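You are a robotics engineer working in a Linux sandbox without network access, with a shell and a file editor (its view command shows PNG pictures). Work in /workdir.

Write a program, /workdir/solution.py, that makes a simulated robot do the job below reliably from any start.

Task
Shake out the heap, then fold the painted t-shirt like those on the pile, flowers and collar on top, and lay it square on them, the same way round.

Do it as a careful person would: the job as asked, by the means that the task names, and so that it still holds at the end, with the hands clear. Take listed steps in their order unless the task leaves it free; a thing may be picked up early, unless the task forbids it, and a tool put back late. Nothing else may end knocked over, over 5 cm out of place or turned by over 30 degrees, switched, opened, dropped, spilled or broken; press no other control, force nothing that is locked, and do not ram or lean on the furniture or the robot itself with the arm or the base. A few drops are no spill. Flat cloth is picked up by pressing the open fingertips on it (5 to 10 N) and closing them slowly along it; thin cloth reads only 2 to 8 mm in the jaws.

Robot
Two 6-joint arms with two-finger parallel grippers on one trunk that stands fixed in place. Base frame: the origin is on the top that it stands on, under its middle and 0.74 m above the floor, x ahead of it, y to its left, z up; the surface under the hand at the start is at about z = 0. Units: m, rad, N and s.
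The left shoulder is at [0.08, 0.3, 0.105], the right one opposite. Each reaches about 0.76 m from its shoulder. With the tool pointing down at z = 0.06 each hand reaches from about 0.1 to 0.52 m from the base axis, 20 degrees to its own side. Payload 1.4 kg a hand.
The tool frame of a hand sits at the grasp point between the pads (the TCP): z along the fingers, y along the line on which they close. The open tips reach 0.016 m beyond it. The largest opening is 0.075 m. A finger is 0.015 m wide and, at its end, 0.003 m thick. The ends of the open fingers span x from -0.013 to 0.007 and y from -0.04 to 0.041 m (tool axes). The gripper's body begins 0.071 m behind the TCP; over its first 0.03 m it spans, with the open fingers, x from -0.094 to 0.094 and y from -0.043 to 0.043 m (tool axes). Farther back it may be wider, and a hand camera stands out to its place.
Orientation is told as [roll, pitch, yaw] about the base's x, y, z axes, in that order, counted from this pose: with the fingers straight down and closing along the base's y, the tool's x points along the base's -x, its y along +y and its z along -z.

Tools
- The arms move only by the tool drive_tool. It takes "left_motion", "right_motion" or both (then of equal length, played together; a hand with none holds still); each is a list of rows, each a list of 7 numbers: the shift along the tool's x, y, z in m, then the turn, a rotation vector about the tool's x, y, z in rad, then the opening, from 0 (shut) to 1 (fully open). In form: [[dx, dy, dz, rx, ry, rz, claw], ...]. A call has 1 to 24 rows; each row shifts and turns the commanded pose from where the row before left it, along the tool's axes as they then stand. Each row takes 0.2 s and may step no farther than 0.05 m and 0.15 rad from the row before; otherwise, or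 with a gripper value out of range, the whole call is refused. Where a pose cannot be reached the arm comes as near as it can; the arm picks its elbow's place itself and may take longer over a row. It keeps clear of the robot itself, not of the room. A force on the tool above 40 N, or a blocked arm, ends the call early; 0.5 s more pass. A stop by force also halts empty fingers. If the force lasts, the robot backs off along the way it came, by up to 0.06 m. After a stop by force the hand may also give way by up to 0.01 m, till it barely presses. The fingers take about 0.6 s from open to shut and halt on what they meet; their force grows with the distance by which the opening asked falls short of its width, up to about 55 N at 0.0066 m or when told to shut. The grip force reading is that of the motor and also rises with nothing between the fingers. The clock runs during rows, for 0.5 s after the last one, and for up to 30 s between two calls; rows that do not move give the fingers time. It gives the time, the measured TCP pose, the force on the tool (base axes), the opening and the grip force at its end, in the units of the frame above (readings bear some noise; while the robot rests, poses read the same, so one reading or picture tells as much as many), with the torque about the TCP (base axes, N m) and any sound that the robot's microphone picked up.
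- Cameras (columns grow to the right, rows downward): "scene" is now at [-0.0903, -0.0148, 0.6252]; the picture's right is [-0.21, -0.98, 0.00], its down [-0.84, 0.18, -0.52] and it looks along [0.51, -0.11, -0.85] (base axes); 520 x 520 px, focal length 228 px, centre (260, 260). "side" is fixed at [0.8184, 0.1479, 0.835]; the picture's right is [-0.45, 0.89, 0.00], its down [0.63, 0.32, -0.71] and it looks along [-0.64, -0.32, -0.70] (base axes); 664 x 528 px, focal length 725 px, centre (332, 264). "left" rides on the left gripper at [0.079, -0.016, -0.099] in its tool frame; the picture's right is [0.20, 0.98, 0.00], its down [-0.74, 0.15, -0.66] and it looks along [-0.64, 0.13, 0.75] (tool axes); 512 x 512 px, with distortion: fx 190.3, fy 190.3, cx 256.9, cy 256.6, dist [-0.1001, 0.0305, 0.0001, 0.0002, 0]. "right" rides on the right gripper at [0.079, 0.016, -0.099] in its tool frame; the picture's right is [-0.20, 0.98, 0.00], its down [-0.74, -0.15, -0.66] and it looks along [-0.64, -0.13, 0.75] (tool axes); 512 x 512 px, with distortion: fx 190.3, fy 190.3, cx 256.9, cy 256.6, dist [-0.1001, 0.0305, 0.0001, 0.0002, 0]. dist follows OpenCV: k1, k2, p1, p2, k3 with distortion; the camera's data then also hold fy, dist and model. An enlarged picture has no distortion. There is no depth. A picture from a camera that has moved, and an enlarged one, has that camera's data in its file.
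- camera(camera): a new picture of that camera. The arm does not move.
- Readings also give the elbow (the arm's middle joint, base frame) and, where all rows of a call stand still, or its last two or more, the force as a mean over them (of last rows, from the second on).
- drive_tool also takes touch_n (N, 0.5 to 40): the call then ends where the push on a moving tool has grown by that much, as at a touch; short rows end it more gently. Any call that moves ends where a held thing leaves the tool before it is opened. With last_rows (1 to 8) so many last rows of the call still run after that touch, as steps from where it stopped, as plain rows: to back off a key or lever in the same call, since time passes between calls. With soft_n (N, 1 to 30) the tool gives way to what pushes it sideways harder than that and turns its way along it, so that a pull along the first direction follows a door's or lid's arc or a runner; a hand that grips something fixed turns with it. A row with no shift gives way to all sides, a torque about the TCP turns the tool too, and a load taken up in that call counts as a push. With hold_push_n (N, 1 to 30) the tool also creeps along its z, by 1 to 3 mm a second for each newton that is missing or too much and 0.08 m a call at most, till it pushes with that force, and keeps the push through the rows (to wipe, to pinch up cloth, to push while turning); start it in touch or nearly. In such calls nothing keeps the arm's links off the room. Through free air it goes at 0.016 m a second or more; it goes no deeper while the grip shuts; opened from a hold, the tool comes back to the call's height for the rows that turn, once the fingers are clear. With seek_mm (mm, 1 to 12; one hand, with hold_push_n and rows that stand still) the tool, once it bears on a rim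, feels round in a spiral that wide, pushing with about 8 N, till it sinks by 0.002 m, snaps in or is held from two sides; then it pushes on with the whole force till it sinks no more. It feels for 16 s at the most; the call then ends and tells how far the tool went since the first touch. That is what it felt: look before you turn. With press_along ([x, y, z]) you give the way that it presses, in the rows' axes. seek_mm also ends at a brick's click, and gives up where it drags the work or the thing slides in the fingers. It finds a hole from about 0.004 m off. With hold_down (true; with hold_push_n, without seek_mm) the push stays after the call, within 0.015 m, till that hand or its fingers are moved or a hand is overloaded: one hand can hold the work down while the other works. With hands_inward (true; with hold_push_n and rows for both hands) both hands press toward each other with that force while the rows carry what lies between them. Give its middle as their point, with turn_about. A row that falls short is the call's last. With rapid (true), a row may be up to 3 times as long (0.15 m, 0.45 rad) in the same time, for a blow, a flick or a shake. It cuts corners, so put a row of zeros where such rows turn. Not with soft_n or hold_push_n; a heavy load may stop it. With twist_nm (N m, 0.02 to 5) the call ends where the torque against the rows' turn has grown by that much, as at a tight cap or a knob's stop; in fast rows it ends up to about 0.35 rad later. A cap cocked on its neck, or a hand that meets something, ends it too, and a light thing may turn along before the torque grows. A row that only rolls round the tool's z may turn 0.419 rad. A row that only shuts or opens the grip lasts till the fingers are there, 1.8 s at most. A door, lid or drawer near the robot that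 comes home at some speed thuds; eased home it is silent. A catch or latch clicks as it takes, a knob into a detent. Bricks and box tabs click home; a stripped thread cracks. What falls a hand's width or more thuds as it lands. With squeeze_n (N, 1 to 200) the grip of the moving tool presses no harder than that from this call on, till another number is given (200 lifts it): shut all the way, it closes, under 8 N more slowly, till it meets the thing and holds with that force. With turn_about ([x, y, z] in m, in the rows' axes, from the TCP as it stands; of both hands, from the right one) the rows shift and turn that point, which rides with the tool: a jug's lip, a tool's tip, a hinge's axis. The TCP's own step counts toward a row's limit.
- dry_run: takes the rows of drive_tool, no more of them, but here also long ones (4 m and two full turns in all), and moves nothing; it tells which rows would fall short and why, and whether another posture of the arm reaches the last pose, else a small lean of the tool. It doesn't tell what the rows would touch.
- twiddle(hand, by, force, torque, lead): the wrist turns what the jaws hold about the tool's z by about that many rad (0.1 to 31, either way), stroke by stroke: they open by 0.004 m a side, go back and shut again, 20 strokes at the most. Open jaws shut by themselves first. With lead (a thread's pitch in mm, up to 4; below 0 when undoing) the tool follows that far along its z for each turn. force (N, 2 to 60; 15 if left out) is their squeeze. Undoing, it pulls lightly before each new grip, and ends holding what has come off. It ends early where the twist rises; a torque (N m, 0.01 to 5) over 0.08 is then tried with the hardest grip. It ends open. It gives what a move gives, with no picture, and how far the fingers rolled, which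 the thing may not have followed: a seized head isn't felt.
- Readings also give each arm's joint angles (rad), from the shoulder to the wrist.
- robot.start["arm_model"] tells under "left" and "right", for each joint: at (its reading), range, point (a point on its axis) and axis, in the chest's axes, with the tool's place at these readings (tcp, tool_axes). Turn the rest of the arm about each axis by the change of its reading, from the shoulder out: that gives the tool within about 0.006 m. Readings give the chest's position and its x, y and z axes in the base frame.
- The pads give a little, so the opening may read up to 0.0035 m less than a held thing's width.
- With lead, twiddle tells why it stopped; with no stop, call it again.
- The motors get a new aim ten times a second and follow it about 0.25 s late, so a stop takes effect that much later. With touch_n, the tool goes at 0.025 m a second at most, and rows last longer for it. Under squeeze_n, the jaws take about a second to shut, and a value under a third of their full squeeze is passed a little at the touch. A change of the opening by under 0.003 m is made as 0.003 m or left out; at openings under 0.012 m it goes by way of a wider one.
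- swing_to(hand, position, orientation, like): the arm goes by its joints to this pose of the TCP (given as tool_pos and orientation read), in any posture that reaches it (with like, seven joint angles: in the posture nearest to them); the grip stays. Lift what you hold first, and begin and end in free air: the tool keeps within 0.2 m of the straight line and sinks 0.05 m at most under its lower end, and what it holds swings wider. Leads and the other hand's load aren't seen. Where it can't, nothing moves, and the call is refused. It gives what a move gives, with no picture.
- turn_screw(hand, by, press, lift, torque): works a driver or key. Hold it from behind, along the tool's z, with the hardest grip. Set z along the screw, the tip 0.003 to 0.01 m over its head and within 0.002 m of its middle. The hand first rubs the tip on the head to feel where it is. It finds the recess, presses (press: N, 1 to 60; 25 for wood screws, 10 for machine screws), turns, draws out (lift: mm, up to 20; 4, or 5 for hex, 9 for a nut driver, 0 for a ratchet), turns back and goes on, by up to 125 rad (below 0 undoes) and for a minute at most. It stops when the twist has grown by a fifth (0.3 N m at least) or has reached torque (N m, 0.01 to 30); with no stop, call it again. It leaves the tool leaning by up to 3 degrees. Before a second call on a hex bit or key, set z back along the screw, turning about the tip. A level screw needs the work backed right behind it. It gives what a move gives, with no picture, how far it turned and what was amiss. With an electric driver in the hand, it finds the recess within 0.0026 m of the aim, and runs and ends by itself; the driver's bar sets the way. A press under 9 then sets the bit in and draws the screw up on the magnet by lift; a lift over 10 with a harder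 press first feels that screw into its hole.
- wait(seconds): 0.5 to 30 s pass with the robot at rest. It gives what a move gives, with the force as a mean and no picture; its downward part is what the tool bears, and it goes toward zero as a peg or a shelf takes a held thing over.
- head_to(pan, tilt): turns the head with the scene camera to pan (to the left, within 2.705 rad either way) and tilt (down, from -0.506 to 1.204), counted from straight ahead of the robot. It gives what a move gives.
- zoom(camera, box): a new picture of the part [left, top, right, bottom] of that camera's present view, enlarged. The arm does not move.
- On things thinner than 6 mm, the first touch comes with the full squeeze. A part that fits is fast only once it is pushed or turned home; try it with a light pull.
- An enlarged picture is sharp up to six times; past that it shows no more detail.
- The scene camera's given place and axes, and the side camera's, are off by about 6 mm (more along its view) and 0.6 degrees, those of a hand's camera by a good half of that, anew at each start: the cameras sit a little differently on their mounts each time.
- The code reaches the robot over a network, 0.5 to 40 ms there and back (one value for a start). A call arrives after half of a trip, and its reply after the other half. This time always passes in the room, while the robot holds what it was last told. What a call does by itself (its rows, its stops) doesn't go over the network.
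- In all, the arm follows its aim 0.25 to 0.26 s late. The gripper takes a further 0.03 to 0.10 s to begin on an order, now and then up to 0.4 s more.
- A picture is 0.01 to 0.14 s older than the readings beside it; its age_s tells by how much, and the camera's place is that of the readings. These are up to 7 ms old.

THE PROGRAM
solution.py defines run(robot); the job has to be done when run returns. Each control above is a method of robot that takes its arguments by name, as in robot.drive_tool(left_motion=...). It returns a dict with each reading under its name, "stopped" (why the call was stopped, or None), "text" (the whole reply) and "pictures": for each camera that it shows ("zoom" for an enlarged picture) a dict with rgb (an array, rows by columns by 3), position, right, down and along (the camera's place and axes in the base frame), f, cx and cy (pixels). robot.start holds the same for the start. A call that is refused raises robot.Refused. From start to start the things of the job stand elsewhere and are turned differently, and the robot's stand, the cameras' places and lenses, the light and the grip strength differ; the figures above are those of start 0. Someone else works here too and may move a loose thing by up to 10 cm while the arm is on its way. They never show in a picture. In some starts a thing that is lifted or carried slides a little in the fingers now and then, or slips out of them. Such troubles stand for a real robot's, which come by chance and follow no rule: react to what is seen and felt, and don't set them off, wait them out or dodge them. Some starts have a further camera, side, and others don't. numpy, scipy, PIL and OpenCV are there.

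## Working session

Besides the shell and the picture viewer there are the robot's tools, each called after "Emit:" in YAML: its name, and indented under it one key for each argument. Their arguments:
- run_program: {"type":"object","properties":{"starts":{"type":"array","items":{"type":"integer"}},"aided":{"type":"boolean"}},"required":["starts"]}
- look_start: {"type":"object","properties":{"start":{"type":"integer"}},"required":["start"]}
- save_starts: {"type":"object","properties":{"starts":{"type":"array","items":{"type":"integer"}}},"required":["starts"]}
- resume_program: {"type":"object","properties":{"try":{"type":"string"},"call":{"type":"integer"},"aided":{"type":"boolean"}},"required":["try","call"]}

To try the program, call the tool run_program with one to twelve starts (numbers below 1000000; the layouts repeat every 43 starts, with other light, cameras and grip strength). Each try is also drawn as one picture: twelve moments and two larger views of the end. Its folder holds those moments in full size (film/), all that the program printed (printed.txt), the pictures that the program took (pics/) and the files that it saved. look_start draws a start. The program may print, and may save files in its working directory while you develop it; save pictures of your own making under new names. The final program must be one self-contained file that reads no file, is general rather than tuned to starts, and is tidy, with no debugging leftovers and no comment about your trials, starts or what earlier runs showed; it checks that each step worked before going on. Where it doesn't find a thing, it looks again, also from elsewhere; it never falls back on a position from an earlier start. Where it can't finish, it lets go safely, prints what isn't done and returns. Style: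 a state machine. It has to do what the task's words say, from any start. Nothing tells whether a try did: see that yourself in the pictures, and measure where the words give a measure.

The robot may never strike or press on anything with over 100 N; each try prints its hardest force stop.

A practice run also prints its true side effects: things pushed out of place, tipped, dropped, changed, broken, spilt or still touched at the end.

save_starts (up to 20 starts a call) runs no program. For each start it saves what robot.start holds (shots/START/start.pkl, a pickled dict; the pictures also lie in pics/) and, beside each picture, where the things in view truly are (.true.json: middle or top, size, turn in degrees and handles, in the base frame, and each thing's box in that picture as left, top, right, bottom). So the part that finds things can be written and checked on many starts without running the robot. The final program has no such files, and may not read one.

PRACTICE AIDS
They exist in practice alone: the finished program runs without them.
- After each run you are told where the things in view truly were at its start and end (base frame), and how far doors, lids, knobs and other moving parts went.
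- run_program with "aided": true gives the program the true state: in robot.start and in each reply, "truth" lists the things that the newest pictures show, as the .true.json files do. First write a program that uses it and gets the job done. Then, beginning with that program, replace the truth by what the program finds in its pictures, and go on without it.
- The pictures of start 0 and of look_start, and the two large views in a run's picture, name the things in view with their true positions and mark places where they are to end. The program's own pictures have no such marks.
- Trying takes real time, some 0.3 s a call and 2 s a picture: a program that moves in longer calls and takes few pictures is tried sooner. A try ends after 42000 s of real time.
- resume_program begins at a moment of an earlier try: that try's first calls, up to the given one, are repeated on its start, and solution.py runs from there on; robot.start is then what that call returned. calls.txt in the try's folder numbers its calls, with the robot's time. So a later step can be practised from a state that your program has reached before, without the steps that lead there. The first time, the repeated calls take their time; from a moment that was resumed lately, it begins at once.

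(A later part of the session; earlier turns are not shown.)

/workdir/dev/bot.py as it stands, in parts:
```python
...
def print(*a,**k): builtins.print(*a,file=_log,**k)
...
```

View /workdir/dev/m.png

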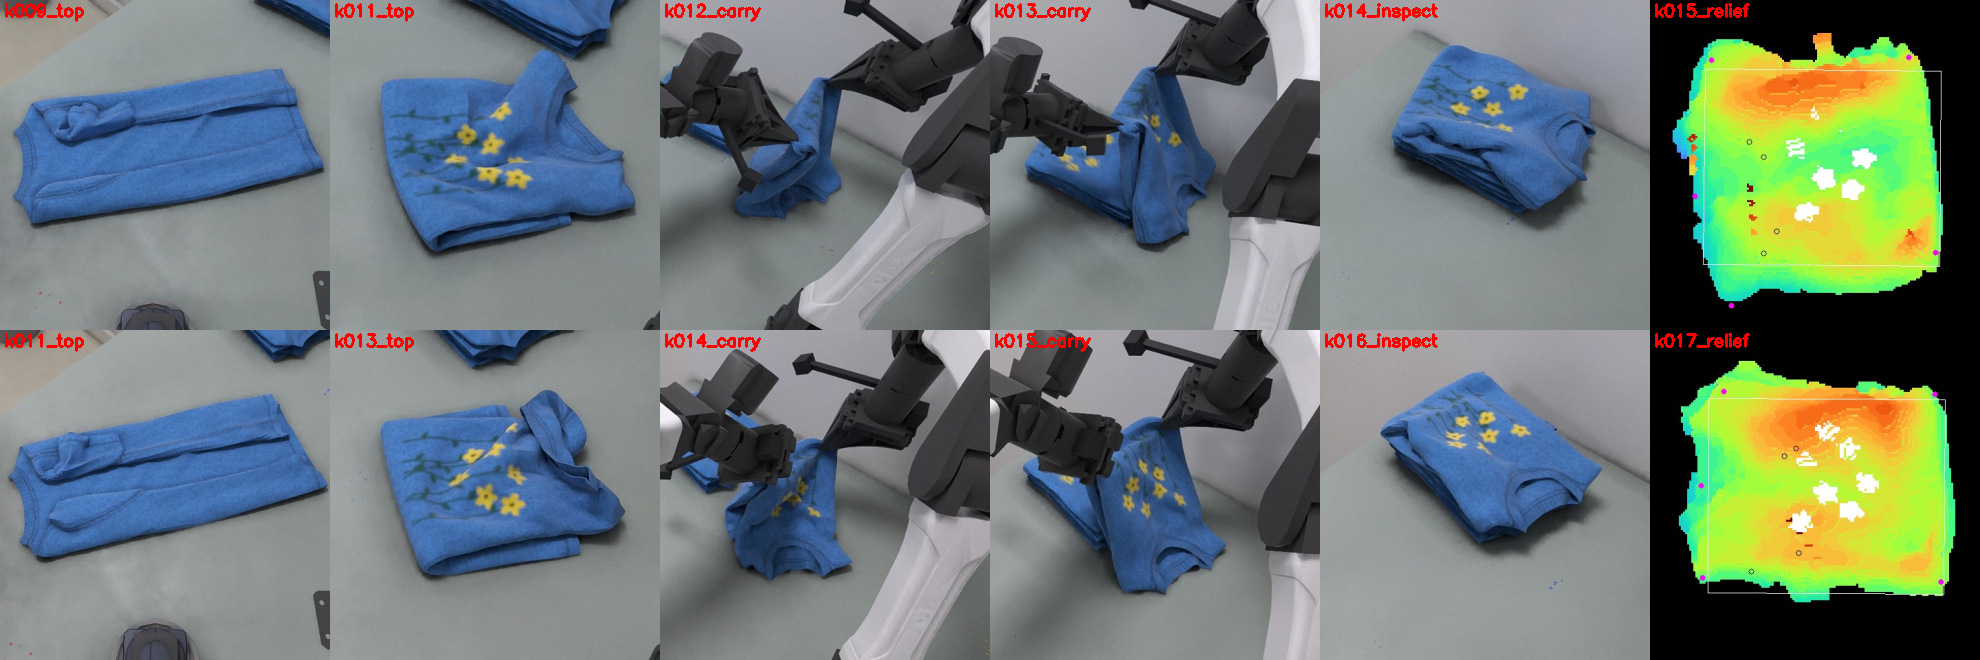

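```bash
cd /workdir/dev; cat > t76.py <<'E'
import re,sys,glob
from collections import defaultdict
W=defaultdict(lambda:[0,0,0,0])
for f in sys.argv[1:]:
    st='init'
    for l in open(f):
        if l.startswith('STATE'): st=l.split()[1];W[st][0]+=1
        m=re.match(r'  \[(\d+) (\w+) wall (\d+) dt (\S+)',l)
        if m: W[st][1]+=int(m[3]);W[st][2]+=float(m[4]);W[st][3]+=1
for k,(n,w,d,c) in W.items():
    if n: print(f'{k:12s} n {n:3d} wall {w:6d} per {w/n:5.0f} robot s {d/n:5.1f} calls {c/n:4.1f} ratio {w/max(d,.1):.1f}')
E
python3 t76.py ../runs/097*/log.txt; echo; python3 t76.py ../runs/09[2-6]*/log.txt; grep -A75 'STATE take_corner' ../runs/097_start8/log.txt | grep -v lag | cut -c1-150; sed -n 88,112p ../runs/097_start8/calls.txt | cut -c1-200
```

```text
survey       n   7 wall    463 per    66 robot s  73.1 calls 32.9 ratio 0.9
judge        n  70 wall    277 per     4 robot s   1.5 calls  0.7 ratio 2.6
take_corner  n  36 wall   2619 per    73 robot s   5.2 calls  2.2 ratio 13.9
shake_out    n  20 wall   6246 per   312 robot s  16.1 calls  6.7 ratio 19.5
lay_across   n  21 wall   6048 per   288 robot s  14.9 calls  7.8 ratio 19.3
spread       n  18 wall   3527 per   196 robot s  26.3 calls  6.6 ratio 7.5
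rehang       n   6 wall    279 per    46 robot s   4.7 calls  2.0 ratio 9.9
fold_side    n   6 wall   1282 per   214 robot s  18.8 calls  7.0 ratio 11.3
fold_half    n   6 wall   1972 per   329 robot s  25.0 calls  7.0 ratio 13.1
stack        n   6 wall   2319 per   386 robot s  25.1 calls  8.3 ratio 15.4
inspect      n   8 wall     77 per    10 robot s   9.1 calls  5.0 ratio 1.1
tug          n   4 wall    448 per   112 robot s   7.0 calls  3.0 ratio 16.0
recover      n  18 wall    156 per     9 robot s   0.5 calls  0.2 ratio 18.6

judge        n  10 wall     62 per     6 robot s   1.6 calls  0.5 ratio 4.0
fold_half    n   5 wall   1467 per   293 robot s 284.6 calls  7.2 ratio 1.0
stack        n   3 wall    921 per   307 robot s  27.2 calls  9.0 ratio 11.3
inspect      n   3 wall     28 per     9 robot s   8.9 calls  5.0 ratio 1.0
STATE take_corner call 73 t 79.7 wall 112
SITE ['left'] [ 0.3   -0.015] -100.0 0.01 cpu 0.05
SITE ['right'] [0.345 0.075] 130.0 0.05 cpu 0.07
PINCH {'left': (array([0.168, 0.201]), array([-0.09,  0.05, -0.48]))}
  [74 drive_tool wall 4 dt 3.6 t 83.3] L [0.1722, 0.1966, 0.0721] F[0.1, 0.9, 0.1] w 0.04
  [75 drive_tool wall 39 dt 1.7 t 85.0] L [0.173, 0.1976, 0.0211] F[0.5, 1.4, 16.6] w 0.0398
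  [76 drive_tool wall 74 dt 2.4 t 87.4] L [0.17, 0.1884, 0.0205] F[0.7, -0.4, 17.0] w 0.006
  [77 drive_tool wall 25 dt 0.9 t 88.3] L [0.168, 0.1985, 0.0387] F[0.7, -1.5, -0.9] w 0.0055
STATE shake_out call 77 t 88.3 wall 253
  [78 drive_tool wall 59 dt 2.5 t 90.8] L [0.2742, -0.0756, 0.5284] F[-1.6, 2.5, -6.2] w 0.0049
  [79 drive_tool wall 50 dt 2.4 t 93.2] L [0.2778, -0.0789, 0.528] F[-1.1, 1.3, -3.5] w 0.0049
  [80 drive_tool wall 48 dt 2.3 t 95.5] L [0.3571, 0.3455, 0.2186] F[1.8, 1.2, 1.2] w 0.0049
TRUTH [[0.37, 0.064, 0.002], [0.358, 0.154, 0.002], [0.317, 0.28, 0.045], [0.375, 0.315, 0.001]] [0.369, 0.347, 0.193] 0.23 0.217
LOOK shake_out  area 0.06 pile [0.56  0.187] 203
KEEP k002_shake_out 81
PINCH {'right': (array([0.367, 0.09 ]), array([ 0.28, -0.15, -0.47]))}
  [82 drive_tool wall 38 dt 2.1 t 97.6] R [0.3646, 0.0841, 0.0654] F[4.4, 4.7, 1.1] w 0.04
  [83 drive_tool wall 35 dt 1.9 t 99.5] R [0.3684, 0.0842, 0.0209] F[-3.6, -4.6, 8.6] w 0.04
  [84 drive_tool wall 51 dt 2.3 t 101.8] R [0.3633, 0.0865, 0.0206] F[-1.7, -3.1, 9.9] w 0.0029
  [85 drive_tool wall 23 dt 1.2 t 103.0] R [0.3661, 0.0865, 0.0389] F[-4.1, -4.7, -1.6] w 0.0029
STATE lay_across call 85 t 103.0 wall 559
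SITE ['left', 'right'] [0.315 0.   ] 30.0 0.01 cpu 0.04
  [86 drive_tool wall 51 dt 2.5 t 105.5] L [0.2328, 0.1298, 0.1563] F[1.7, -2.2, 2.2] w 0.0049 R [0.3882, -0.1394, 0.1494] F[-2.8, -0.1, -2.8] w 0.002
  [87 drive_tool wall 18 dt 0.7 t 106.2] L [0.2328, 0.1299, 0.1561] F[0.5, 0.5, 0.8] w 0.0049 R [0.3886, -0.1403, 0.1502] F[-0.6, 0.2, -1.1] w 0.0029
  [88 drive_tool wall 17 dt 0.8 t 107.0] L [0.2179, 0.1536, 0.1553] F[0.1, -2.5, 2.1] w 0.0049 R [0.4026, -0.166, 0.1539] F[-1.0, 1.0, -0.4] w 0.0029
  [89 drive_tool wall 14 dt 0.7 t 107.7] L [0.206, 0.1749, 0.1552] F[0.9, -1.5, 0.7] w 0.0049 R [0.416, -0.1879, 0.154] F[0.5, 3.0, -0.7] w 0.0029
  [90 drive_tool wall 14 dt 0.8 t 108.5] L [0.1985, 0.189, 0.1553] F[1.8, -5.5, 1.3] w 0.0049 R [0.4229, -0.2023, 0.1543] F[-7.9, 3.4, -3.3] w 0.0029
SPAN 0.44 [[0.1, -0.3, 0.1], [0.3, -0.3, -1.0]] w [0.0049, 0.0029]
SITE ['left', 'right'] [ 0.18  -0.045] 28.0 0.08 cpu 0.11
  [91 drive_tool wall 48 dt 2.4 t 110.9] L [0.3848, 0.3044, 0.3886] F[-1.0, -0.6, -5.5] w 0.0049 R [0.5832, -0.0742, 0.377] F[-3.2, -0.2, -2.1] w 0.00
  [92 drive_tool wall 35 dt 1.8 t 112.7] L [0.388, 0.3061, 0.3844] F[1.4, -1.4, 1.2] w 0.0052 R [0.5861, -0.0729, 0.377] F[-5.7, -1.6, -6.2] w 0.0029
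  [93 drive_tool wall 50 dt 2.8 t 115.5] L [0.0731, 0.14, 0.0864] F[1.6, -1.0, 1.2] w 0.0034 R [0.2862, -0.2328, 0.0566] F[-0.2, 2.2, 1.5] w 0.0029
  [94 drive_tool wall 25 dt 2.2 t 117.7] L [0.0596, 0.1522, 0.1449] F[1.3, 1.5, -3.0] w 0.0302 R [0.2934, -0.2352, 0.1153] F[-0.7, 0.3, -1.7] w 0.0296
STATE judge call 94 t 117.7 wall 831
  [95 drive_tool wall 2 dt 1.7 t 119.4] L [0.3136, 0.3239, 0.1743] F[-1.8, 0.3, -2.3] w 0.0302 R [0.575, -0.1972, 0.1702] F[-5.1, -1.2, -2.3] w 0.0296
TRUTH [[0.296, -0.258, 0.018], [0.392, -0.042, 0.002], [0.2, 0.211, 0.002], [0.329, 0.07, 0.002]] [0.093, 0.136, 0.009] 0.59 0.037
LOOK judge 3.2 area 0.088 pile [0.56  0.187] 203
KEEP k003_judge 96
STATE spread call 96 t 119.4 wall 833
SITE ['right', 'left'] [0.255 0.015] 20.0 8.72 cpu 17.64
  course 0.4 3.2 0.0 [[0.0, -0.0, 0.7], [-0.0, 0.2, -1.3]]
  course 0.6 3.4 0.0 [[0.0, -0.0, -1.5], [-0.0, 0.2, -1.3]]
  course 0.8 4.6 0.001 [[0.0, -0.0, 0.7], [-0.3, -0.1, 0.2]]
  course 1.0 5.1 0.0 [[0.0, -0.0, -1.5], [-0.3, -0.1, 0.2]]
PINCH {'left': (array([0.243, 0.105]), array([ 0.  , -0.  ,  0.73])), 'right': (array([ 0.301, -0.252]), array([-0.05,  0.2 , -1.34]))}
  [97 drive_tool wall 18 dt 24.4 t 143.8] L [0.2417, 0.101, 0.0733] F[-1.0, 0.4, 1.1] w 0.04 R [0.2987, -0.2488, 0.0703] F[2.6, 2.2, 0.0] w 0.0398
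  [98 drive_tool wall 23 dt 1.7 t 145.5] L [0.2415, 0.099, 0.0198] F[1.4, -3.8, 12.2] w 0.04 R [0.2987, -0.246, 0.0173] F[-0.8, 1.1, 11.9] w 0.0398
  [99 drive_tool wall 52 dt 2.4 t 147.9] L [0.2373, 0.0999, 0.0195] F[-2.5, 0.4, 11.6] w 0.0026 R [0.2927, -0.2477, 0.0171] F[-2.0, 1.4, 12.6] w 0.002
  [100 drive_tool wall 26 dt 1.1 t 149.0] L [0.2414, 0.1003, 0.0385] F[-2.0, 2.5, -1.1] w 0.0026 R [0.2981, -0.248, 0.037] F[-1.6, -1.0, -1.8] w 0.002
  [101 drive_tool wall 33 dt 1.8 t 150.8] L [0.3696, 0.1737, 0.2442] F[-2.6, 1.8, -4.3] w 0.0026 R [0.474, -0.1875, 0.2118] F[-2.5, -2.4, -3.0] w 0.00
--
STATE take_corner call 165 t 292.6 wall 2660
SITE ['left'] [ 0.3   -0.015] -100.0 0.01 cpu 0.05
SITE ['right'] [0.345 0.075] 130.0 0.05 cpu 0.06
SETBACK no corner of the shirt is in reach
STATE recover call 165 t 292.6 wall 2660
STATE judge call 165 t 292.6 wall 2660
TRUTH [[0.583, 0.17, 0.051], [0.545, 0.146, 0.053], [0.542, 0.113, 0.053], [0.647, 0.123, 0.05]] [0.603, 0.067, 0.021] 0.31 0.078
LOOK judge  area 0.006 pile [0.56  0.187] 203
KEEP k014_judge 166
STATE take_corner call 166 t 292.6 wall 2661
SITE ['left'] [ 0.3   -0.015] -100.0 0.01 cpu 0.05
SITE ['right'] [0.345 0.075] 130.0 0.05 cpu 0.06
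SETBACK no corner of the shirt is in reach
STATE recover call 166 t 292.6 wall 2661
STATE judge call 166 t 292.6 wall 2661
TRUTH [[0.583, 0.17, 0.051], [0.545, 0.146, 0.053], [0.542, 0.113, 0.053], [0.647, 0.123, 0.05]] [0.603, 0.067, 0.021] 0.31 0.078
LOOK judge  area 0.006 pile [0.56  0.187] 203
KEEP k015_judge 167
STATE take_corner call 167 t 292.6 wall 2662
SITE ['left'] [ 0.3   -0.015] -100.0 0.01 cpu 0.05
SITE ['right'] [0.345 0.075] 130.0 0.05 cpu 0.06
SETBACK no corner of the shirt is in reach
STATE recover call 167 t 292.6 wall 2663
STATE judge call 167 t 292.6 wall 2663
TRUTH [[0.583, 0.17, 0.051], [0.545, 0.146, 0.053], [0.542, 0.113, 0.053], [0.647, 0.123, 0.05]] [0.603, 0.067, 0.021] 0.31 0.078
LOOK judge  area 0.006 pile [0.56  0.187] 203
KEEP k016_judge 168
STATE take_corner call 168 t 292.6 wall 2664
SITE ['left'] [ 0.3   -0.015] -100.0 0.01 cpu 0.05
SITE ['right'] [0.345 0.075] 130.0 0.05 cpu 0.06
SETBACK no corner of the shirt is in reach
STATE recover call 168 t 292.6 wall 2664
STATE judge call 168 t 292.6 wall 2664
TRUTH [[0.583, 0.17, 0.051], [0.545, 0.146, 0.053], [0.542, 0.113, 0.053], [0.647, 0.123, 0.05]] [0.603, 0.067, 0.021] 0.31 0.078
LOOK judge  area 0.006 pile [0.56  0.187] 203
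KEEP k017_judge 169
STATE take_corner call 169 t 292.6 wall 2665
SITE ['left'] [ 0.3   -0.015] -100.0 0.01 cpu 0.05
SITE ['right'] [0.345 0.075] 130.0 0.05 cpu 0.06
SETBACK no corner of the shirt is in reach
STATE recover call 169 t 292.6 wall 2666
STATE judge call 169 t 292.6 wall 2666
TRUTH [[0.583, 0.17, 0.051], [0.545, 0.146, 0.053], [0.542, 0.113, 0.053], [0.647, 0.123, 0.05]] [0.603, 0.067, 0.021] 0.31 0.078
LOOK judge  area 0.006 pile [0.56  0.187] 203
KEEP k018_judge 170
STATE take_corner call 170 t 292.6 wall 2667
SITE ['left'] [ 0.3   -0.015] -100.0 0.01 cpu 0.05
SITE ['right'] [0.345 0.075] 130.0 0.05 cpu 0.06
SETBACK no corner of the shirt is in reach
STATE recover call 170 t 292.6 wall 2667
STATE judge call 170 t 292.6 wall 2667
TRUTH [[0.583, 0.17, 0.051], [0.545, 0.146, 0.053], [0.542, 0.113, 0.053], [0.647, 0.123, 0.05]] [0.603, 0.067, 0.021] 0.31 0.078
LOOK judge  area 0.006 pile [0.56  0.187] 203
KEEP k019_judge 171
STATE take_corner call 171 t 292.6 wall 2668
SITE ['left'] [ 0.3   -0.015] -100.0 0.01 cpu 0.05
SITE ['right'] [0.345 0.075] 130.0 0.05 cpu 0.06
SETBACK no corner of the shirt is in reach
STATE recover call 171 t 292.6 wall 2668
STATE judge call 171 t 292.6 wall 2668
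TRUTH [[0.583, 0.17, 0.051], [0.545, 0.146, 0.053], [0.542, 0.113, 0.053], [0.647, 0.123, 0.05]] [0.603, 0.067, 0.021] 0.31 0.078
LOOK judge  area 0.006 pile [0.56  0.187] 203
KEEP k020_judge 172
STATE take_corner call 172 t 292.6 wall 2669
SITE ['left'] [ 0.3   -0.015] -100.0 0.01 cpu 0.05
SITE ['right'] [0.345 0.075] 130.0 0.05 cpu 0.06
SETBACK no corner of the shirt is in reach
88 107.0 s drive_tool
89 107.7 s drive_tool
90 108.5 s drive_tool
91 110.9 s drive_tool
92 112.7 s drive_tool
93 115.5 s drive_tool
94 117.7 s drive_tool
95 119.4 s drive_tool
96 119.4 s zoom
97 143.8 s drive_tool
98 145.5 s drive_tool
99 147.9 s drive_tool
100 149.0 s drive_tool
101 150.8 s drive_tool
102 152.3 s drive_tool
103 153.0 s drive_tool
104 154.2 s drive_tool
105 154.2 s zoom
106 156.7 s drive_tool
107 159.0 s drive_tool
108 160.9 s drive_tool
109 160.9 s zoom
110 183.1 s drive_tool
111 185.5 s drive_tool
112 187.9 s drive_tool
```

```bash
cd /workdir/dev; cat p1.py p3.py
```

```text
"""Shake out a t-shirt, fold it like those on the pile and lay it on them."""
import time
from collections import namedtuple
from contextlib import suppress

import cv2
import numpy as np
from scipy import ndimage
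from scipy.optimize import least_squares
from scipy.spatial.distance import cdist
from scipy.spatial.transform import Rotation

HANDS = ("left", "right")
OTHER = {"left": "right", "right": "left"}
SIDE = {"left": 1.0, "right": -1.0}
UP = np.array([0.0, 0.0, 1.0])


class Setback(Exception):
    """A step did not work; the state machine looks again and decides anew."""


# ---------------------------------------------------------------- geometry

def unit(v):
    return np.asarray(v, float) / max(np.linalg.norm(v), 1e-9)


def norm(v):
    return np.linalg.norm(v, axis=-1)


def across(v):
    return np.stack([-v[..., 1], v[..., 0]], -1)


def heading(angle):
    return np.stack([np.cos(angle), np.sin(angle)], -1)


def bearing(v):
    return np.arctan2(v[..., 1], v[..., 0])


def spun(v, angle):
    return v * np.cos(angle)[..., None] + across(v) * np.sin(angle)[..., None]


def wrap(angle):
    return (angle + np.pi) % (2 * np.pi) - np.pi


def at(xy, z):
    xy = np.asarray(xy, float)
    return np.stack(np.broadcast_arrays(xy[..., 0], xy[..., 1], z), -1)


def turn(axis, angle):
    """Rotation matrices about the x (0), y (1) or z (2) axis."""
    angle = np.asarray(angle, float)
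    i, j = (axis + 1) % 3, (axis + 2) % 3
    m = np.zeros(angle.shape + (3, 3))
    m[..., axis, axis] = 1
    m[..., i, i] = m[..., j, j] = np.cos(angle)
    m[..., j, i] = np.sin(angle)
    m[..., i, j] = -np.sin(angle)
    return m


def rotvec(start, end):
    return Rotation.from_matrix(start.T @ end).as_rotvec()


# -------------------------------------------------------------- kinematics
# Poses are those of the point between the fingertips.

DOWN = np.diag([-1.0, 1.0, -1.0])
BASE = {"left": np.array([0.06, 0.3]), "right": np.array([0.06, -0.3])}
SHOULDER = (0.02, 0.105)
UPPER_ARM, FOREARM, FOREARM_BEND, WRIST = 0.264, 0.2522, 0.2402, 0.074
TIP = np.array([0.002, 0.0, 0.016])
WRIST_TO_TIP = np.array([0.044, 0.0, 0.1663]) + TIP
JOINT_LOW = np.array([-2.5, -1.536, 0.5, -1.536, -1.536, -2.059])
JOINT_HIGH = np.array([2.5, 2.059, 3.054, 1.536, 1.536, 2.059])
STIFFNESS = np.array([80.0, 80.0, 80.0, 10.0, 10.0, 10.0])
OPENING = 0.075


def inverse(hand, point, axes):
    """Joint angles for one pose or a stack of them; a straight elbow if too far."""
    wrist = point - axes @ WRIST_TO_TIP
    dx, dy = wrist[..., 0] - BASE[hand][0], wrist[..., 1] - BASE[hand][1]
    swing = np.arctan2(dy, dx)
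    m = turn(2, -swing) @ axes
    pitch = (np.arctan2(m[..., 0, 2], m[..., 2, 2]) + 1.2) % (2 * np.pi) - 1.2
    out = np.hypot(dx, dy) - SHOULDER[0] - WRIST * np.sin(pitch)
    up = wrist[..., 2] - SHOULDER[1] - WRIST * np.cos(pitch)
    bend = np.arccos(np.clip((out ** 2 + up ** 2 - UPPER_ARM ** 2 - FOREARM ** 2)
                             / (2 * UPPER_ARM * FOREARM), -1, 1))
    shoulder = np.arctan2(out, up) - np.arctan2(FOREARM * np.sin(bend), UPPER_ARM + FOREARM * np.cos(bend))
    elbow = bend + FOREARM_BEND
    return np.stack([swing, shoulder, elbow, pitch - shoulder - elbow,
                     -np.arcsin(np.clip(m[..., 1, 2], -1, 1)),
                     np.arctan2(m[..., 1, 0], m[..., 1, 1])], -1)


# Balls wrap each arm from foot to wrist and then the hand: motor, plate, camera stalk, camera, fingers and tips.
HAND = np.array([(-0.046, 0.0, -0.135, 0.036), *[(x, y, -0.092, 0.028) for x in (-0.075, -0.018) for y in (-0.025, 0.025)],
                 (0.035, -0.011, -0.128, 0.016), (0.085, -0.017, -0.125, 0.019), (-0.017, 0.0, -0.056, 0.037), (0.0, 0.0, -0.006, 0.012)])
BALLS = np.r_[0.095, 0.046, 0.035, 0.065, 0.05, 0.05, 0.04, 0.05, 0.038, 0.04, HAND[:, 3]]
# The robot keeps its elbows a little farther from the other arm than from anything else.
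BERTHS = BALLS + np.pad([0.006, 0.012], (3, len(BALLS) - 5))
# The camera's pole and the plates that the arms stand on.
TRUNK = np.array([(0.0, 0.0, 0.02, 0.085), (-0.01, 0.0, 0.08, 0.065), (-0.025, 0.0, 0.16, 0.055), (-0.04, 0.0, 0.24, 0.04),
                  (-0.055, 0.0, 0.32, 0.035), (0.065, 0.225, 0.0, 0.07), (0.065, -0.225, 0.0, 0.07)])


def forward(hand, q):
    """Fingertip point, tool axes and the middles of the balls that wrap the arm from foot to tip."""
    swing = q[..., 0]

    def link(length, angle):
        return length * np.stack([np.sin(angle) * np.cos(swing), np.sin(angle) * np.sin(swing), np.cos(angle)], -1)

    fore = q[..., 1] + q[..., 2]
    pitch = fore + q[..., 3]
    axes = turn(2, swing) @ turn(1, pitch) @ turn(0, q[..., 4]) @ turn(2, q[..., 5])
    shoulder = at(BASE[hand], SHOULDER[1]) + link(SHOULDER[0], np.pi / 2 + 0 * swing)
    elbow = shoulder + link(UPPER_ARM, q[..., 1])
    hump = elbow + link(0.04, fore - np.pi / 2)
    end = elbow + link(FOREARM, fore - FOREARM_BEND)
    wrist = end + link(WRIST, pitch)
    tip = wrist + axes @ WRIST_TO_TIP
    balls = [at(BASE[hand], 0.02) + 0 * tip, shoulder, (2 * shoulder + elbow) / 3, (shoulder + 2 * elbow) / 3,
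             hump, (2 * hump + end) / 3, (hump + 2 * end) / 3, end, wrist, wrist + link(0.06, pitch - np.pi / 2)]
    return tip, axes, np.concatenate([np.stack(balls, -2), tip[..., None, :] + HAND[:, :3] * [1, SIDE[hand], 1] @ axes.swapaxes(-1, -2)], -2)


def gap(these, their_radii, those, radii):
    """The least gap between two sets of balls."""
    squares = (these ** 2).sum(-1)[..., None] + (those ** 2).sum(-1)[..., None, :] - 2 * these @ those.swapaxes(-1, -2)
    return (np.sqrt(np.abs(squares)) - (their_radii[:, None] + radii)).min((-1, -2))


def apart(left, right):
    """The least gap between the two arms in these poses."""
    balls = [forward(hand, inverse(hand, *pose))[2] for hand, pose in zip(HANDS, (left, right))]
    return gap(balls[0], BERTHS, balls[1], BERTHS)


def crowding(left, right):
    """Zero where the two arms keep well clear of each other, else a measure of how near they come."""
    return 1.5 * (0.026 - apart(left, right)).clip(0)


class Room:
    """The table top as four edges, and the walls that stand along some of them."""
    SHELF_DEPTH, SHELF_HEIGHT = 0.115, 0.435

    def __init__(self, normals, offsets, walled):
        self.normals, self.offsets, self.walled = normals, offsets, walled
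        self.hemmed_in = {hand: self.from_walls(BASE[hand]) < 0.25 for hand in HANDS}
        self.pile = None

    def from_walls(self, xy):
        return (self.offsets - xy @ self.normals.T)[..., self.walled].min(-1, initial=1.0)

    def inside(self, xy):
        """How far points lie inside the table's edges."""
        return (self.offsets - np.asarray(xy)[..., :2] @ self.normals.T).min(-1)

    def clearance(self, balls):
        """The least gap between the arm and a wall, or a shelf that the wall may carry."""
        apart = self.offsets[self.walled] - balls[..., 4:, :2] @ self.normals[self.walled].T
        beside, below = apart - self.SHELF_DEPTH, self.SHELF_HEIGHT - balls[..., 4:, 2:]
        shelf = np.where((beside > 0) & (below > 0), np.hypot(beside, below), np.maximum(beside, below))
        return (np.minimum(apart - 0.02, shelf) - BALLS[4:, None]).min((-1, -2), initial=1.0)

    def fault(self, hand, point, axes):
        """Zero where the arm can take a pose in safety, else a measure of what is amiss."""
        q = inverse(hand, point, axes)
        tip, _, balls = forward(hand, q)
        limits = np.maximum(JOINT_LOW + 0.05 - q, q - JOINT_HIGH + 0.05).clip(0).sum(-1)
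        limits += self.hemmed_in[hand] * (-q[..., 1]).clip(0)
        low = (BALLS[4:-1] - 0.005 + np.minimum(point[..., 2:], 0) - balls[..., 4:-1, 2]).clip(0).max(-1)
        if self.pile:
            low += (BALLS[7:-2] - self.pile.clearance(balls[..., 7:-2, :])).clip(0).max(-1)
        own = np.minimum(gap(balls[..., 7:, :], BALLS[7:], balls[..., :4, :], BALLS[:4]) - 0.02,
                         gap(balls[..., 4:, :], BALLS[4:], TRUNK[:, :3], TRUNK[:, 3]) - 0.005)
        outward = point[..., :2] - BASE[hand]
        folded = (0.07 - ((balls[..., 8, :2] - BASE[hand]) * outward).sum(-1) / (norm(outward) + 1e-6)).clip(0)
        return (folded + 0.3 * limits + (norm(tip - point) - 1e-4).clip(0) + low
                + 2 * (0.02 - self.clearance(balls)).clip(0) + (-own).clip(0) + (0.13 - norm(outward)).clip(0))

    def lean(self, hand, point, angles):
        """The attitude leant in or out as little as lets the arm reach the point, and the fault left."""
        angles = np.clip(angles, [-1.2, -1.3, -1.9], [2.2, 1.3, 1.9])
        if self.fault(hand, point, tool_axes(hand, point, angles)) == 0:
            return angles, 0.0
        options = np.tile(angles, (90, 1))
        options[:, 0] = np.linspace(-0.8, 2.0, 90)
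        faults = self.fault(hand, point, tool_axes(hand, point, options))
        best = np.argmin(faults * 200 + np.abs(options[:, 0] - angles[0]))
        return options[best], faults[best]

    def lean_along(self, hand, points, angles):
        """The attitudes along a way, leant smoothly in or out where reach and walls demand it."""
        if self.fault(hand, points, tool_axes(hand, points, angles))[1:].max() < 1e-3:
            return angles
        leans = np.arange(-20, 21) * 0.04
        options = angles[:, None] + leans[:, None] * [1, 0, 0]
        costs = 200 * self.fault(hand, points[:, None], tool_axes(hand, points[:, None], options)) + np.abs(leans)
        costs[0, leans != 0] = np.inf
        costs[-1] *= 20
        change = np.abs(leans[:, None] - leans)
        change = np.where(change < 0.13, 10 * change ** 2, np.inf)
        for i in range(1, len(costs)):
            costs[i] += (costs[i - 1] + change).min(1)
        picks = [costs[-1].argmin()]
        for row in costs[-2::-1]:
            picks.append((row + change[picks[-1]]).argmin())
        return options[np.arange(len(points)), picks[::-1]]


def tool_axes(hand, point, angles):
    """Tool axes from an attitude: outward tilt, sideways tilt and roll in the arm's own plane."""
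    angles = np.asarray(angles, float)
    return (turn(2, bearing(np.asarray(point)[..., :2] - BASE[hand])) @ turn(1, np.pi - angles[..., 0])
            @ turn(0, angles[..., 1]) @ turn(2, angles[..., 2]))


def attitude(hand, point, axes):
    m = turn(2, -bearing(np.asarray(point)[..., :2] - BASE[hand])) @ axes
    return np.stack([np.arctan2(m[..., 0, 2], -m[..., 2, 2]), -np.arcsin(np.clip(m[..., 1, 2], -1, 1)),
                     np.arctan2(m[..., 1, 0], m[..., 1, 1])], -1)


class Reach:
    """A table of how hard it is for each hand to bring its fingertips to a point."""
    LOW, STEP, SHAPE = np.array([-0.06, -0.57, 0.0]), np.array([0.025, 0.025, 0.06]), (33, 47, 12)

    def __init__(self, room):
        points = self.LOW + self.STEP * np.moveaxis(np.indices(self.SHAPE), 0, -1)
        self.costs = {}
        for hand in HANDS:
            costs = np.full(self.SHAPE, 10.0)
            for tilt in np.arange(-0.64, 1.9, 0.08):
                axes = tool_axes(hand, points, [tilt, 0, 0])
                awkward = 1.5 * (abs(tilt) - 0.3 - 4 * points[..., 2]).clip(0)
                hopeful = (costs > awkward) & (inverse(hand, points, axes)[..., 3] < JOINT_HIGH[3])
                faults = room.fault(hand, points[hopeful], axes[hopeful])
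                costs[hopeful] = np.minimum(costs[hopeful], awkward[hopeful] + 100 * faults)
            self.costs[hand] = costs

    def cost(self, hand, points):
        cells = np.moveaxis((points - self.LOW) / self.STEP, -1, 0)
        return ndimage.map_coordinates(self.costs[hand], cells.reshape(3, -1), order=1, cval=10).reshape(cells.shape[1:])


# ------------------------------------------------------------------ motion

def leg(step=0.048, rows=1, curved=False, **goals):
    """A stretch of way, straight or curved round the arm's foot.

    Each hand's goal is (point, axes, jaw), with None for no change.
    """
    return step, rows, curved, goals


def through(goals, step=0.035):
    return [leg(step, **each) for each in goals]


class Arms:
    """Both arms, commanded by where their fingertips are to be."""

    def __init__(self, robot, eye):
        self.robot, self.room = robot, eye.room
        self.reply = robot.start
        self.error = {hand: np.zeros(9) for hand in HANDS}
        self.sent = {hand: self.reading(hand) for hand in HANDS}
        self.wish = {hand: self.sent[hand][1] for hand in HANDS}
        self.jaw = {hand: OPENING for hand in HANDS}
        self.rests, self.balks = {}, 0
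        self.dice = np.random.default_rng(0)

    def find_rest(self, hand, eye, cloth):
        """A pose in which the arm hides the least of the table, and none of these points, from the scene camera."""
        swing, radius, z = np.mgrid[-1.3:0.65:0.1, 0.22:0.58:0.04, 0.1:0.17:0.06].reshape(3, -1)
        points = at(BASE[hand] + radius[:, None] * heading(-SIDE[hand] * swing), z)
        axes = tool_axes(hand, points, np.outer(2 * z + 3 * (radius - 0.38).clip(0), [1, 0, 0]))
        balls = forward(hand, inverse(hand, points, axes))[2]
        table = at(np.mgrid[0.1:0.72:0.04, -0.4:0.45:0.04].reshape(2, -1).T, 0)
        table = table[self.room.inside(table) > 0]
        hidden = [(eye.uncovered(table, each, BALLS) < 0.02).mean() + 2 * (eye.uncovered(cloth, each, BALLS) < 0.04).mean() for each in balls]
        costs = (hidden + 10 * self.room.fault(hand, points, axes) + 2 * (0.035 - self.room.clearance(balls)).clip(0)
                 + 0.03 * norm(points - self.sent[hand][0]))
        self.rests[hand] = points[costs.argmin()], axes[costs.argmin()]

    def reading(self, hand):
        roll, pitch, yaw = self.reply[hand + "_orientation"]
        axes = turn(2, yaw) @ turn(1, pitch) @ turn(0, roll) @ DOWN
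        return np.array(self.reply[hand + "_tool_pos"]) + axes @ TIP, axes

    @staticmethod
    def corrected(hand, pose, error):
        """The true pose behind a reading, given offsets of the joints and a shift."""
        tip, axes, _ = forward(hand, inverse(hand, *pose) + error[:6])
        return tip + error[6:], axes

    def uncorrected(self, hand, point, axes):
        error = self.error[hand]
        return forward(hand, inverse(hand, point - error[6:], axes) - error[:6])[:2]

    def pose(self, hand):
        return self.corrected(hand, self.reading(hand), self.error[hand])

    def aim(self, hand):
        return self.corrected(hand, self.sent[hand], self.error[hand])

    def balls(self, hand):
        return forward(hand, inverse(hand, *self.pose(hand)))[2]

    def width(self, hand):
        return self.reply[hand + "_grip_width"]

    def trace(self, legs):
        """Each hand's way in small steps of point, attitude and jaw; its last wish for axes; where the legs end."""
        ways = {}
        for hand in HANDS:
            point, axes = self.aim(hand)
            ways[hand] = [np.r_[point, attitude(hand, point, axes), self.jaw[hand]]]
        wishes, marks = dict(self.wish), [0]
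< truncated lines 334-420 >
...lf, *legs):
        """Play legs with the hands' lag made up for, if there is room for that."""
        self.move_best([self.made_up(legs), legs])

    def play(self, ways, wishes, rapid):
        ways = {hand: [(*self.uncorrected(hand, point, axes), jaw) for point, axes, jaw in way]
                for hand, way in ways.items()}
        rows = self.rows(ways, *((0.149, 0.449) if rapid else (0.0499, 0.149)))
        self.wish = wishes
        options = {"rapid": True} if rapid else {}
        for first in range(0, max(map(len, rows.values())), 24):
            part = {hand + "_motion": rows[hand][first:first + 24] for hand in rows}
            self.reply = self.robot.drive_tool(**part, **options)
            stopped = self.reply["stopped"]
            trouble = stopped or ("hand out of reach" in self.reply["text"] and "a hand fell short")
            if trouble:
                for hand in ways:
                    self.jaw[hand] = part[hand + "_motion"][-1][6] * OPENING
                    self.settle(hand, not stopped)
                raise Setback(trouble)
        for hand, way in ways.items():
            self.sent[hand], self.jaw[hand] = way[-1][:2], way[-1][2]

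    def settle(self, hand, anew):
        """Take the measured pose for the commanded one, as it is after a stop or else once it is sent anew."""
        self.sent[hand] = self.reading(hand)
        if anew:
            with suppress(self.robot.Refused):
                self.reply = self.robot.swing_to(hand=hand, position=self.reply[hand + "_tool_pos"], like=self.reply[hand + "_joint angles"],
                                                 orientation=self.reply[hand + "_orientation"])

    @staticmethod
    def pressing(hand, point, axes, force):
        """The pose to send a hand to, so that its soft joints press straight down at a point with a force."""
        q = inverse(hand, point, axes)
        levers = (forward(hand, q[..., None, :] + 0.01 * np.eye(6))[0] - forward(hand, q[..., None, :])[0])[..., 2] / 0.01
        tip, axes, _ = forward(hand, q - force * levers / STIFFNESS)
        return tip - 0.004 * UP, axes

    def pinch_options(self, hand, point, closing, slack, rough=False):
        """The best axes for level fingertips that close near a direction, and their costs."""
        yaw, tilt = np.radians(np.mgrid[-180:180:20, -39:40:13] if rough else np.mgrid[-180:180:10, -48:49:6]).reshape(2, -1)
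        point, closing = point[..., None, :], closing[..., None, :]
        axes = turn(2, bearing(closing) - np.pi / 2 + yaw) @ turn(1, tilt) @ DOWN
        faults = self.room.fault(hand, point, axes) * (1 + rough)
        if not rough:
            faults += self.room.fault(hand, *self.pressing(hand, point, axes, 8.0)) + self.room.fault(hand, point + 0.055 * UP, axes)
        roll = attitude(hand, point, axes)[..., 2]
        costs = 1000 * faults + (np.sin(yaw) / slack) ** 4 + 2 * tilt ** 2 + 12 * tilt ** 4 + 0.1 * roll ** 2 + 100 * (np.abs(roll) > 1.85)
        best = np.argsort(costs)[..., :12 if rough else 90]
        return np.take_along_axis(axes, best[..., None, None], -3), np.take_along_axis(costs, best, -1)

    def attitudes(self, ways, wishes):
        """Goals that take both hands on from their first poses, turned as nearly as room allows to the wished axes; their cost."""
        grid = np.mgrid[-0.6:1.81:0.15, -0.9:0.91:0.3, -1.8:1.81:0.45].reshape(3, -1).T
        stages = []
        for i in range(len(ways["left"])):
            options, edge = [], unit(ways["left"][i] - ways["right"][i])
            for hand in HANDS:
                point, wish = ways[hand][i], wishes[hand][i]
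                angles = np.vstack([attitude(hand, point, wish), grid])
                axes = tool_axes(hand, point, angles)
                balls = forward(hand, inverse(hand, point, axes))[2]
                costs = 300 * self.room.fault(hand, point, axes) + 2 * (1 - axes @ (edge @ wish) @ edge) + 0.7 * (1 - axes[:, :, 2] @ wish[:, 2])
                best = np.argsort(costs)[:150] if stages else [0]
                options.append((angles[best], costs[best], balls[best, 4:]))
            angles, costs, balls = zip(*options)
            gaps = cdist(balls[0].reshape(-1, 3), balls[1].reshape(-1, 3)).reshape(balls[0].shape[:2] * 2) - BERTHS[4:, None, None] - BERTHS[4:]
            total = costs[0][:, None] + costs[1] + 400 * (0.03 - gaps.min((1, 3))).clip(0)
            changes = [cdist(now, before, "sqeuclidean") for now, before in zip(angles, stages[-1][0] if stages else angles)]
            if stages:
                total += (((stages[-1][1] + changes[0][..., None]).min(1))[:, None] + changes[1]).min(2)
            stages.append((angles, total, changes))
        chosen, ahead = [], 0
        for angles, total, changes in reversed(stages):
            picks = np.unravel_index((total + ahead).argmin(), total.shape)
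            ahead = changes[0][picks[0]][:, None] + changes[1][picks[1]]
            chosen.insert(0, [each[pick] for each, pick in zip(angles, picks)])
        return self.polished(ways, wishes, np.array(chosen))

    def polished(self, ways, wishes, rough):
        """Goals with rough attitudes bettered, so that the arms keep clear between the marks too; their cost."""
        marks = np.arange(len(rough))
        blend = (1 - np.abs(np.arange(0.25, marks[-1] + 0.1, 0.25)[:, None] - marks)).clip(0)
        edges = ways["left"] - ways["right"]
        edges = (edges / norm(edges)[:, None])[..., None]

        def misfits(free):
            angles = np.concatenate([np.broadcast_to(rough[:1], (len(free), 1, 2, 3)), free.reshape(len(free), -1, 2, 3)], 1)
            parts, poses = [np.diff(angles, axis=1), 10 * (np.abs(angles[..., 1:]) - [1.25, 1.88]).clip(0)], []
            for i, hand in enumerate(HANDS):
                points = blend @ ways[hand]
                poses.append((points, tool_axes(hand, points, blend @ angles[:, :, i])))
                astray = tool_axes(hand, ways[hand], angles[:, :, i]) - wishes[hand]
                parts += [150 * self.room.fault(hand, *poses[-1]), astray @ wishes[hand].swapaxes(1, 2) @ edges, 0.6 * astray[..., 2]]
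            parts.append(200 * (0.03 - apart(*poses)).clip(0))
            return np.hstack([part.reshape(len(free), -1) for part in parts])

        def slopes(free):
            values = misfits(free + 0.01 * np.eye(len(free) + 1, len(free), -1))
            return (values[1:] - values[0]).T / 0.01

        fit = least_squares(lambda free: misfits(free[None])[0], rough[1:].ravel() + 0.003, slopes, max_nfev=25, ftol=1e-3)
        return [{hand: (ways[hand][i], tool_axes(hand, ways[hand][i], angles), None) for hand, angles in zip(HANDS, pair)}
                for i, pair in enumerate(fit.x.reshape(-1, 2, 3), 1)], 2 * fit.cost

    def made_up(self, legs):
        """The legs with their goals shifted by as much as the hands now trail together, and as each sags."""
        lags = {hand: np.clip(self.aim(hand)[0] - self.pose(hand)[0], -0.02, [0.02, 0.02, 0.03]) for hand in legs[0][-1]}
        trailing = np.mean(list(lags.values()), 0)
        return [(*pace, {hand: (point + at(trailing, lags[hand][2]), *rest) for hand, (point, *rest) in goals.items()}) for *pace, goals in legs]

    def detour(self, goals):
        """Legs by which the hands get round each other and the room, if growing random trees from both ends finds any."""
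        poses = [{hand: self.aim(hand) for hand in HANDS}, {hand: goals.get(hand, self.aim(hand))[:2] for hand in HANDS}]
        ends = np.array([[np.r_[point, self.room.lean(hand, point, attitude(hand, point, axes))[0]]
                          for hand, (point, axes) in each.items()] for each in poses])
        scale, moving = np.array([1.0, 1.0, 1.0, 0.2, 0.2, 0.12]), np.array([[hand in goals] for hand in HANDS])

        def faults(states):
            pair = [(each[:, :3], tool_axes(hand, each[:, :3], each[:, 3:])) for hand, each in zip(HANDS, states.swapaxes(0, 1))]
            floor = (ends[:, None, :, 2] + 0.4 * (norm(states[..., :2] - ends[:, None, :, :2]) - 0.03).clip(0)).min(0).clip(None, 0.07)
            return sum(map(self.room.fault, HANDS, *zip(*pair))) + crowding(*pair) + (floor - states[..., 2]).clip(0).sum(-1)

        def advance(here, there):
            states = np.linspace(here, there, 2 + int(norm((there - here) * scale).max() / 0.015))
            grace = (1.3 - norm((states - ends[:, None]) * scale).max(-1) / 0.15).clip(0, 1)
            good = np.argmax(np.r_[faults(states) > 0.002 + end_faults @ grace, True])
            return states[good - 1 if good == len(states) else max(good - 2, 0)]

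        def grow(tree, target):
            path = min(tree, key=lambda path: np.square((path[-1] - target) * scale).sum())
            tree.append([*path, advance(path[-1], target)])
            return tree[-1][-1]

        end_faults, trees, dice = faults(ends), [[[end]] for end in ends], self.dice
        for count in range(500):
            target = ends[0] + dice.uniform(-0.3, 1.3, (2, 1)).clip(0, 1) * (ends[1] - ends[0])
            target += moving * dice.uniform(0, 0.14, (2, 1)) * dice.normal(size=(2, 6)) / scale
            reached = grow(trees[count % 2], target)
            if np.allclose(grow(trees[1 - count % 2], reached), reached):
                path = trees[0][-1] + trees[1][-1][-2::-1]
                while len(path) > 1:
                    path = next((path[i:] for i in range(len(path) - 1, 1, -1) if np.allclose(advance(path[0], path[i]), path[i])), path[1:])
                    yield leg(0.06, **{hand: (state[:3], tool_axes(hand, state[:3], state[3:]), goals[hand][2])
                                       for hand, state in zip(HANDS, path[0]) if hand in goals})
                return

    def travel(self, **goals):
        """Go through free air to goals, from above where there is room; a way that the robot has balked at is tried last."""
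        ends = [point for hand in goals for point in (goals[hand][0], self.aim(hand)[0])]
        height = 0.12 if self.room.pile and self.room.pile.distance(ends).min() < 0.02 else 0.09
        lifts = {hand: (at(self.aim(hand)[0], height), None, None) for hand in goals if self.aim(hand)[0][2] < height - 0.02}
        overs = {hand: (at(point, max(height, point[2])), *rest) for hand, (point, *rest) in goals.items()}
        downs = {hand: goal for hand, goal in goals.items() if goal[0][2] < height}

        def route(turns):
            if not turns:
                return list(self.detour(goals))
            swings = [leg(0.08, curved=True, **{hand: overs[hand] for hand in hands if hand in overs}) for hands in turns]
            return [each for each in (leg(0.07, **lifts), *swings, leg(0.03, **downs)) if each[-1]]

        orders = [[HANDS], [HANDS[:1], HANDS[1:]], [HANDS[1:], HANDS[:1]]][:2 * len(goals) - 1] + [None] * 2
        first, self.balks = self.balks % len(orders), self.balks + 1
        self.move_best(filter(None, map(route, orders[first:] + orders[:first])))
        self.balks = 0

    def park(self, *hands):
        """Take hands out of the scene camera's view of the table; where no way is found, the robot is left to find one."""
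        goals = {hand: (*self.rests[hand], None) for hand in hands or HANDS if norm(self.aim(hand)[0] - self.rests[hand][0]) > 0.04}
        for hand in goals if self.balks >= 3 else ():
            with suppress(self.robot.Refused):
                self.reply = self.robot.swing_to(hand=hand, position=(goals[hand][0] + 0.04 * UP).tolist(),
                                                 orientation=Rotation.from_matrix(goals[hand][1] @ DOWN).as_euler("xyz").tolist())
                self.sent[hand] = self.reading(hand)
        if goals:
            self.travel(**goals)


def calibrate(arms, eye):
    """Show the fingertips over free spots of the table, touch them, and fit the arms' and the camera's errors."""
    grid, room = eye.GRID, eye.room
    sights, touches = [], []
    for hand in HANDS:
        options = []
        for xy in np.mgrid[0.16:0.6:0.035, -0.3:0.31:0.035].reshape(2, -1).T:
            point = at(xy, 0.04)
            angles, fault = room.lean(hand, point, np.zeros(3))
            if fault > 0 or abs(angles[0]) > 0.5 or room.inside(xy) < 0.05:
                continue
            axes = tool_axes(hand, point, angles + np.outer([-0.9, -0.45, 0, 0.45, 0.9], UP))
            poses = {hand: (point, axes), OTHER[hand]: arms.aim(OTHER[hand])}
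            faults = room.fault(hand, point, axes) + room.fault(hand, at(xy, 0), axes) + crowding(poses["left"], poses["right"])
            margins = [min(eye.uncovered(point, balls[:-2], BALLS[:-2] + 0.012), eye.uncovered(point, arms.balls(OTHER[hand]), BALLS))
                       for balls in forward(hand, inverse(hand, point, axes))[2]] - 100 * faults
            if margins.max() > 0.02:
                options.append((point, axes[margins.argmax()]))
        tried, wanted = [], len(sights) + 6
        while len(sights) < wanted and len(tried) < 9:
            free = -grid.depth(eye.view().cloth)
            options = [(point, axes) for point, axes in options if grid.sample(free, point) > 0.05]
            if not options:
                break
            apart = [min([norm(point - t) for t in tried], default=-norm(point - [0.3, 0, 0])) for point, _ in options]
            point, axes = options.pop(int(np.argmax(apart)))
            tried.append(point)
            try:
                arms.travel(**{hand: (point, axes, 0.0)})
                pose = arms.reading(hand)
                picture = eye.close_up([pose[0] + 0.07 * at(heading(k * np.pi / 2), 0) for k in range(4)])
                pixel = find_fingertip(picture, pose[0], pose[1][:, 2])
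                if pixel is not None:
                    sights.append((hand, pose, picture, pixel))
                arms.press(leg(0.008, **{hand: (*arms.pressing(hand, at(point, -0.004), axes, 4.0), None)}))
                touches.append((hand, arms.reading(hand)))
            except Setback:
                continue
        arms.park(hand)
    fit_errors(arms, eye, sights, touches)


def fit_errors(arms, eye, sights, touches):
    spread = np.array([0.01] * 3 + [0.006] * 3 + ([0.015, 0.015, 0.02, 0.04, 0.04, 0.03] + [0.003] * 3) * 2)

    def misfit(x):
        errors = dict(zip(HANDS, x[6:].reshape(2, 9)))
        gaps = [Arms.corrected(hand, pose, errors[hand])[0][2] for hand, pose in touches]
        for hand, pose, picture, pixel in sights:
            point, _ = Arms.corrected(hand, pose, errors[hand])
            gaps += list((project(picture, point, x[:6]) - pixel) * norm(point - picture["position"]) / picture["f"])
        return np.array(gaps) / 0.002

    def soft(x):
        gaps = misfit(x * spread)
        return np.r_[gaps / (1 + (gaps / 2.5) ** 2) ** 0.35, x]

    x = least_squares(soft, np.zeros(24), max_nfev=12).x * spread
    eye.error = x[:6]
    arms.error = dict(zip(HANDS, x[6:].reshape(2, 9)))
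```

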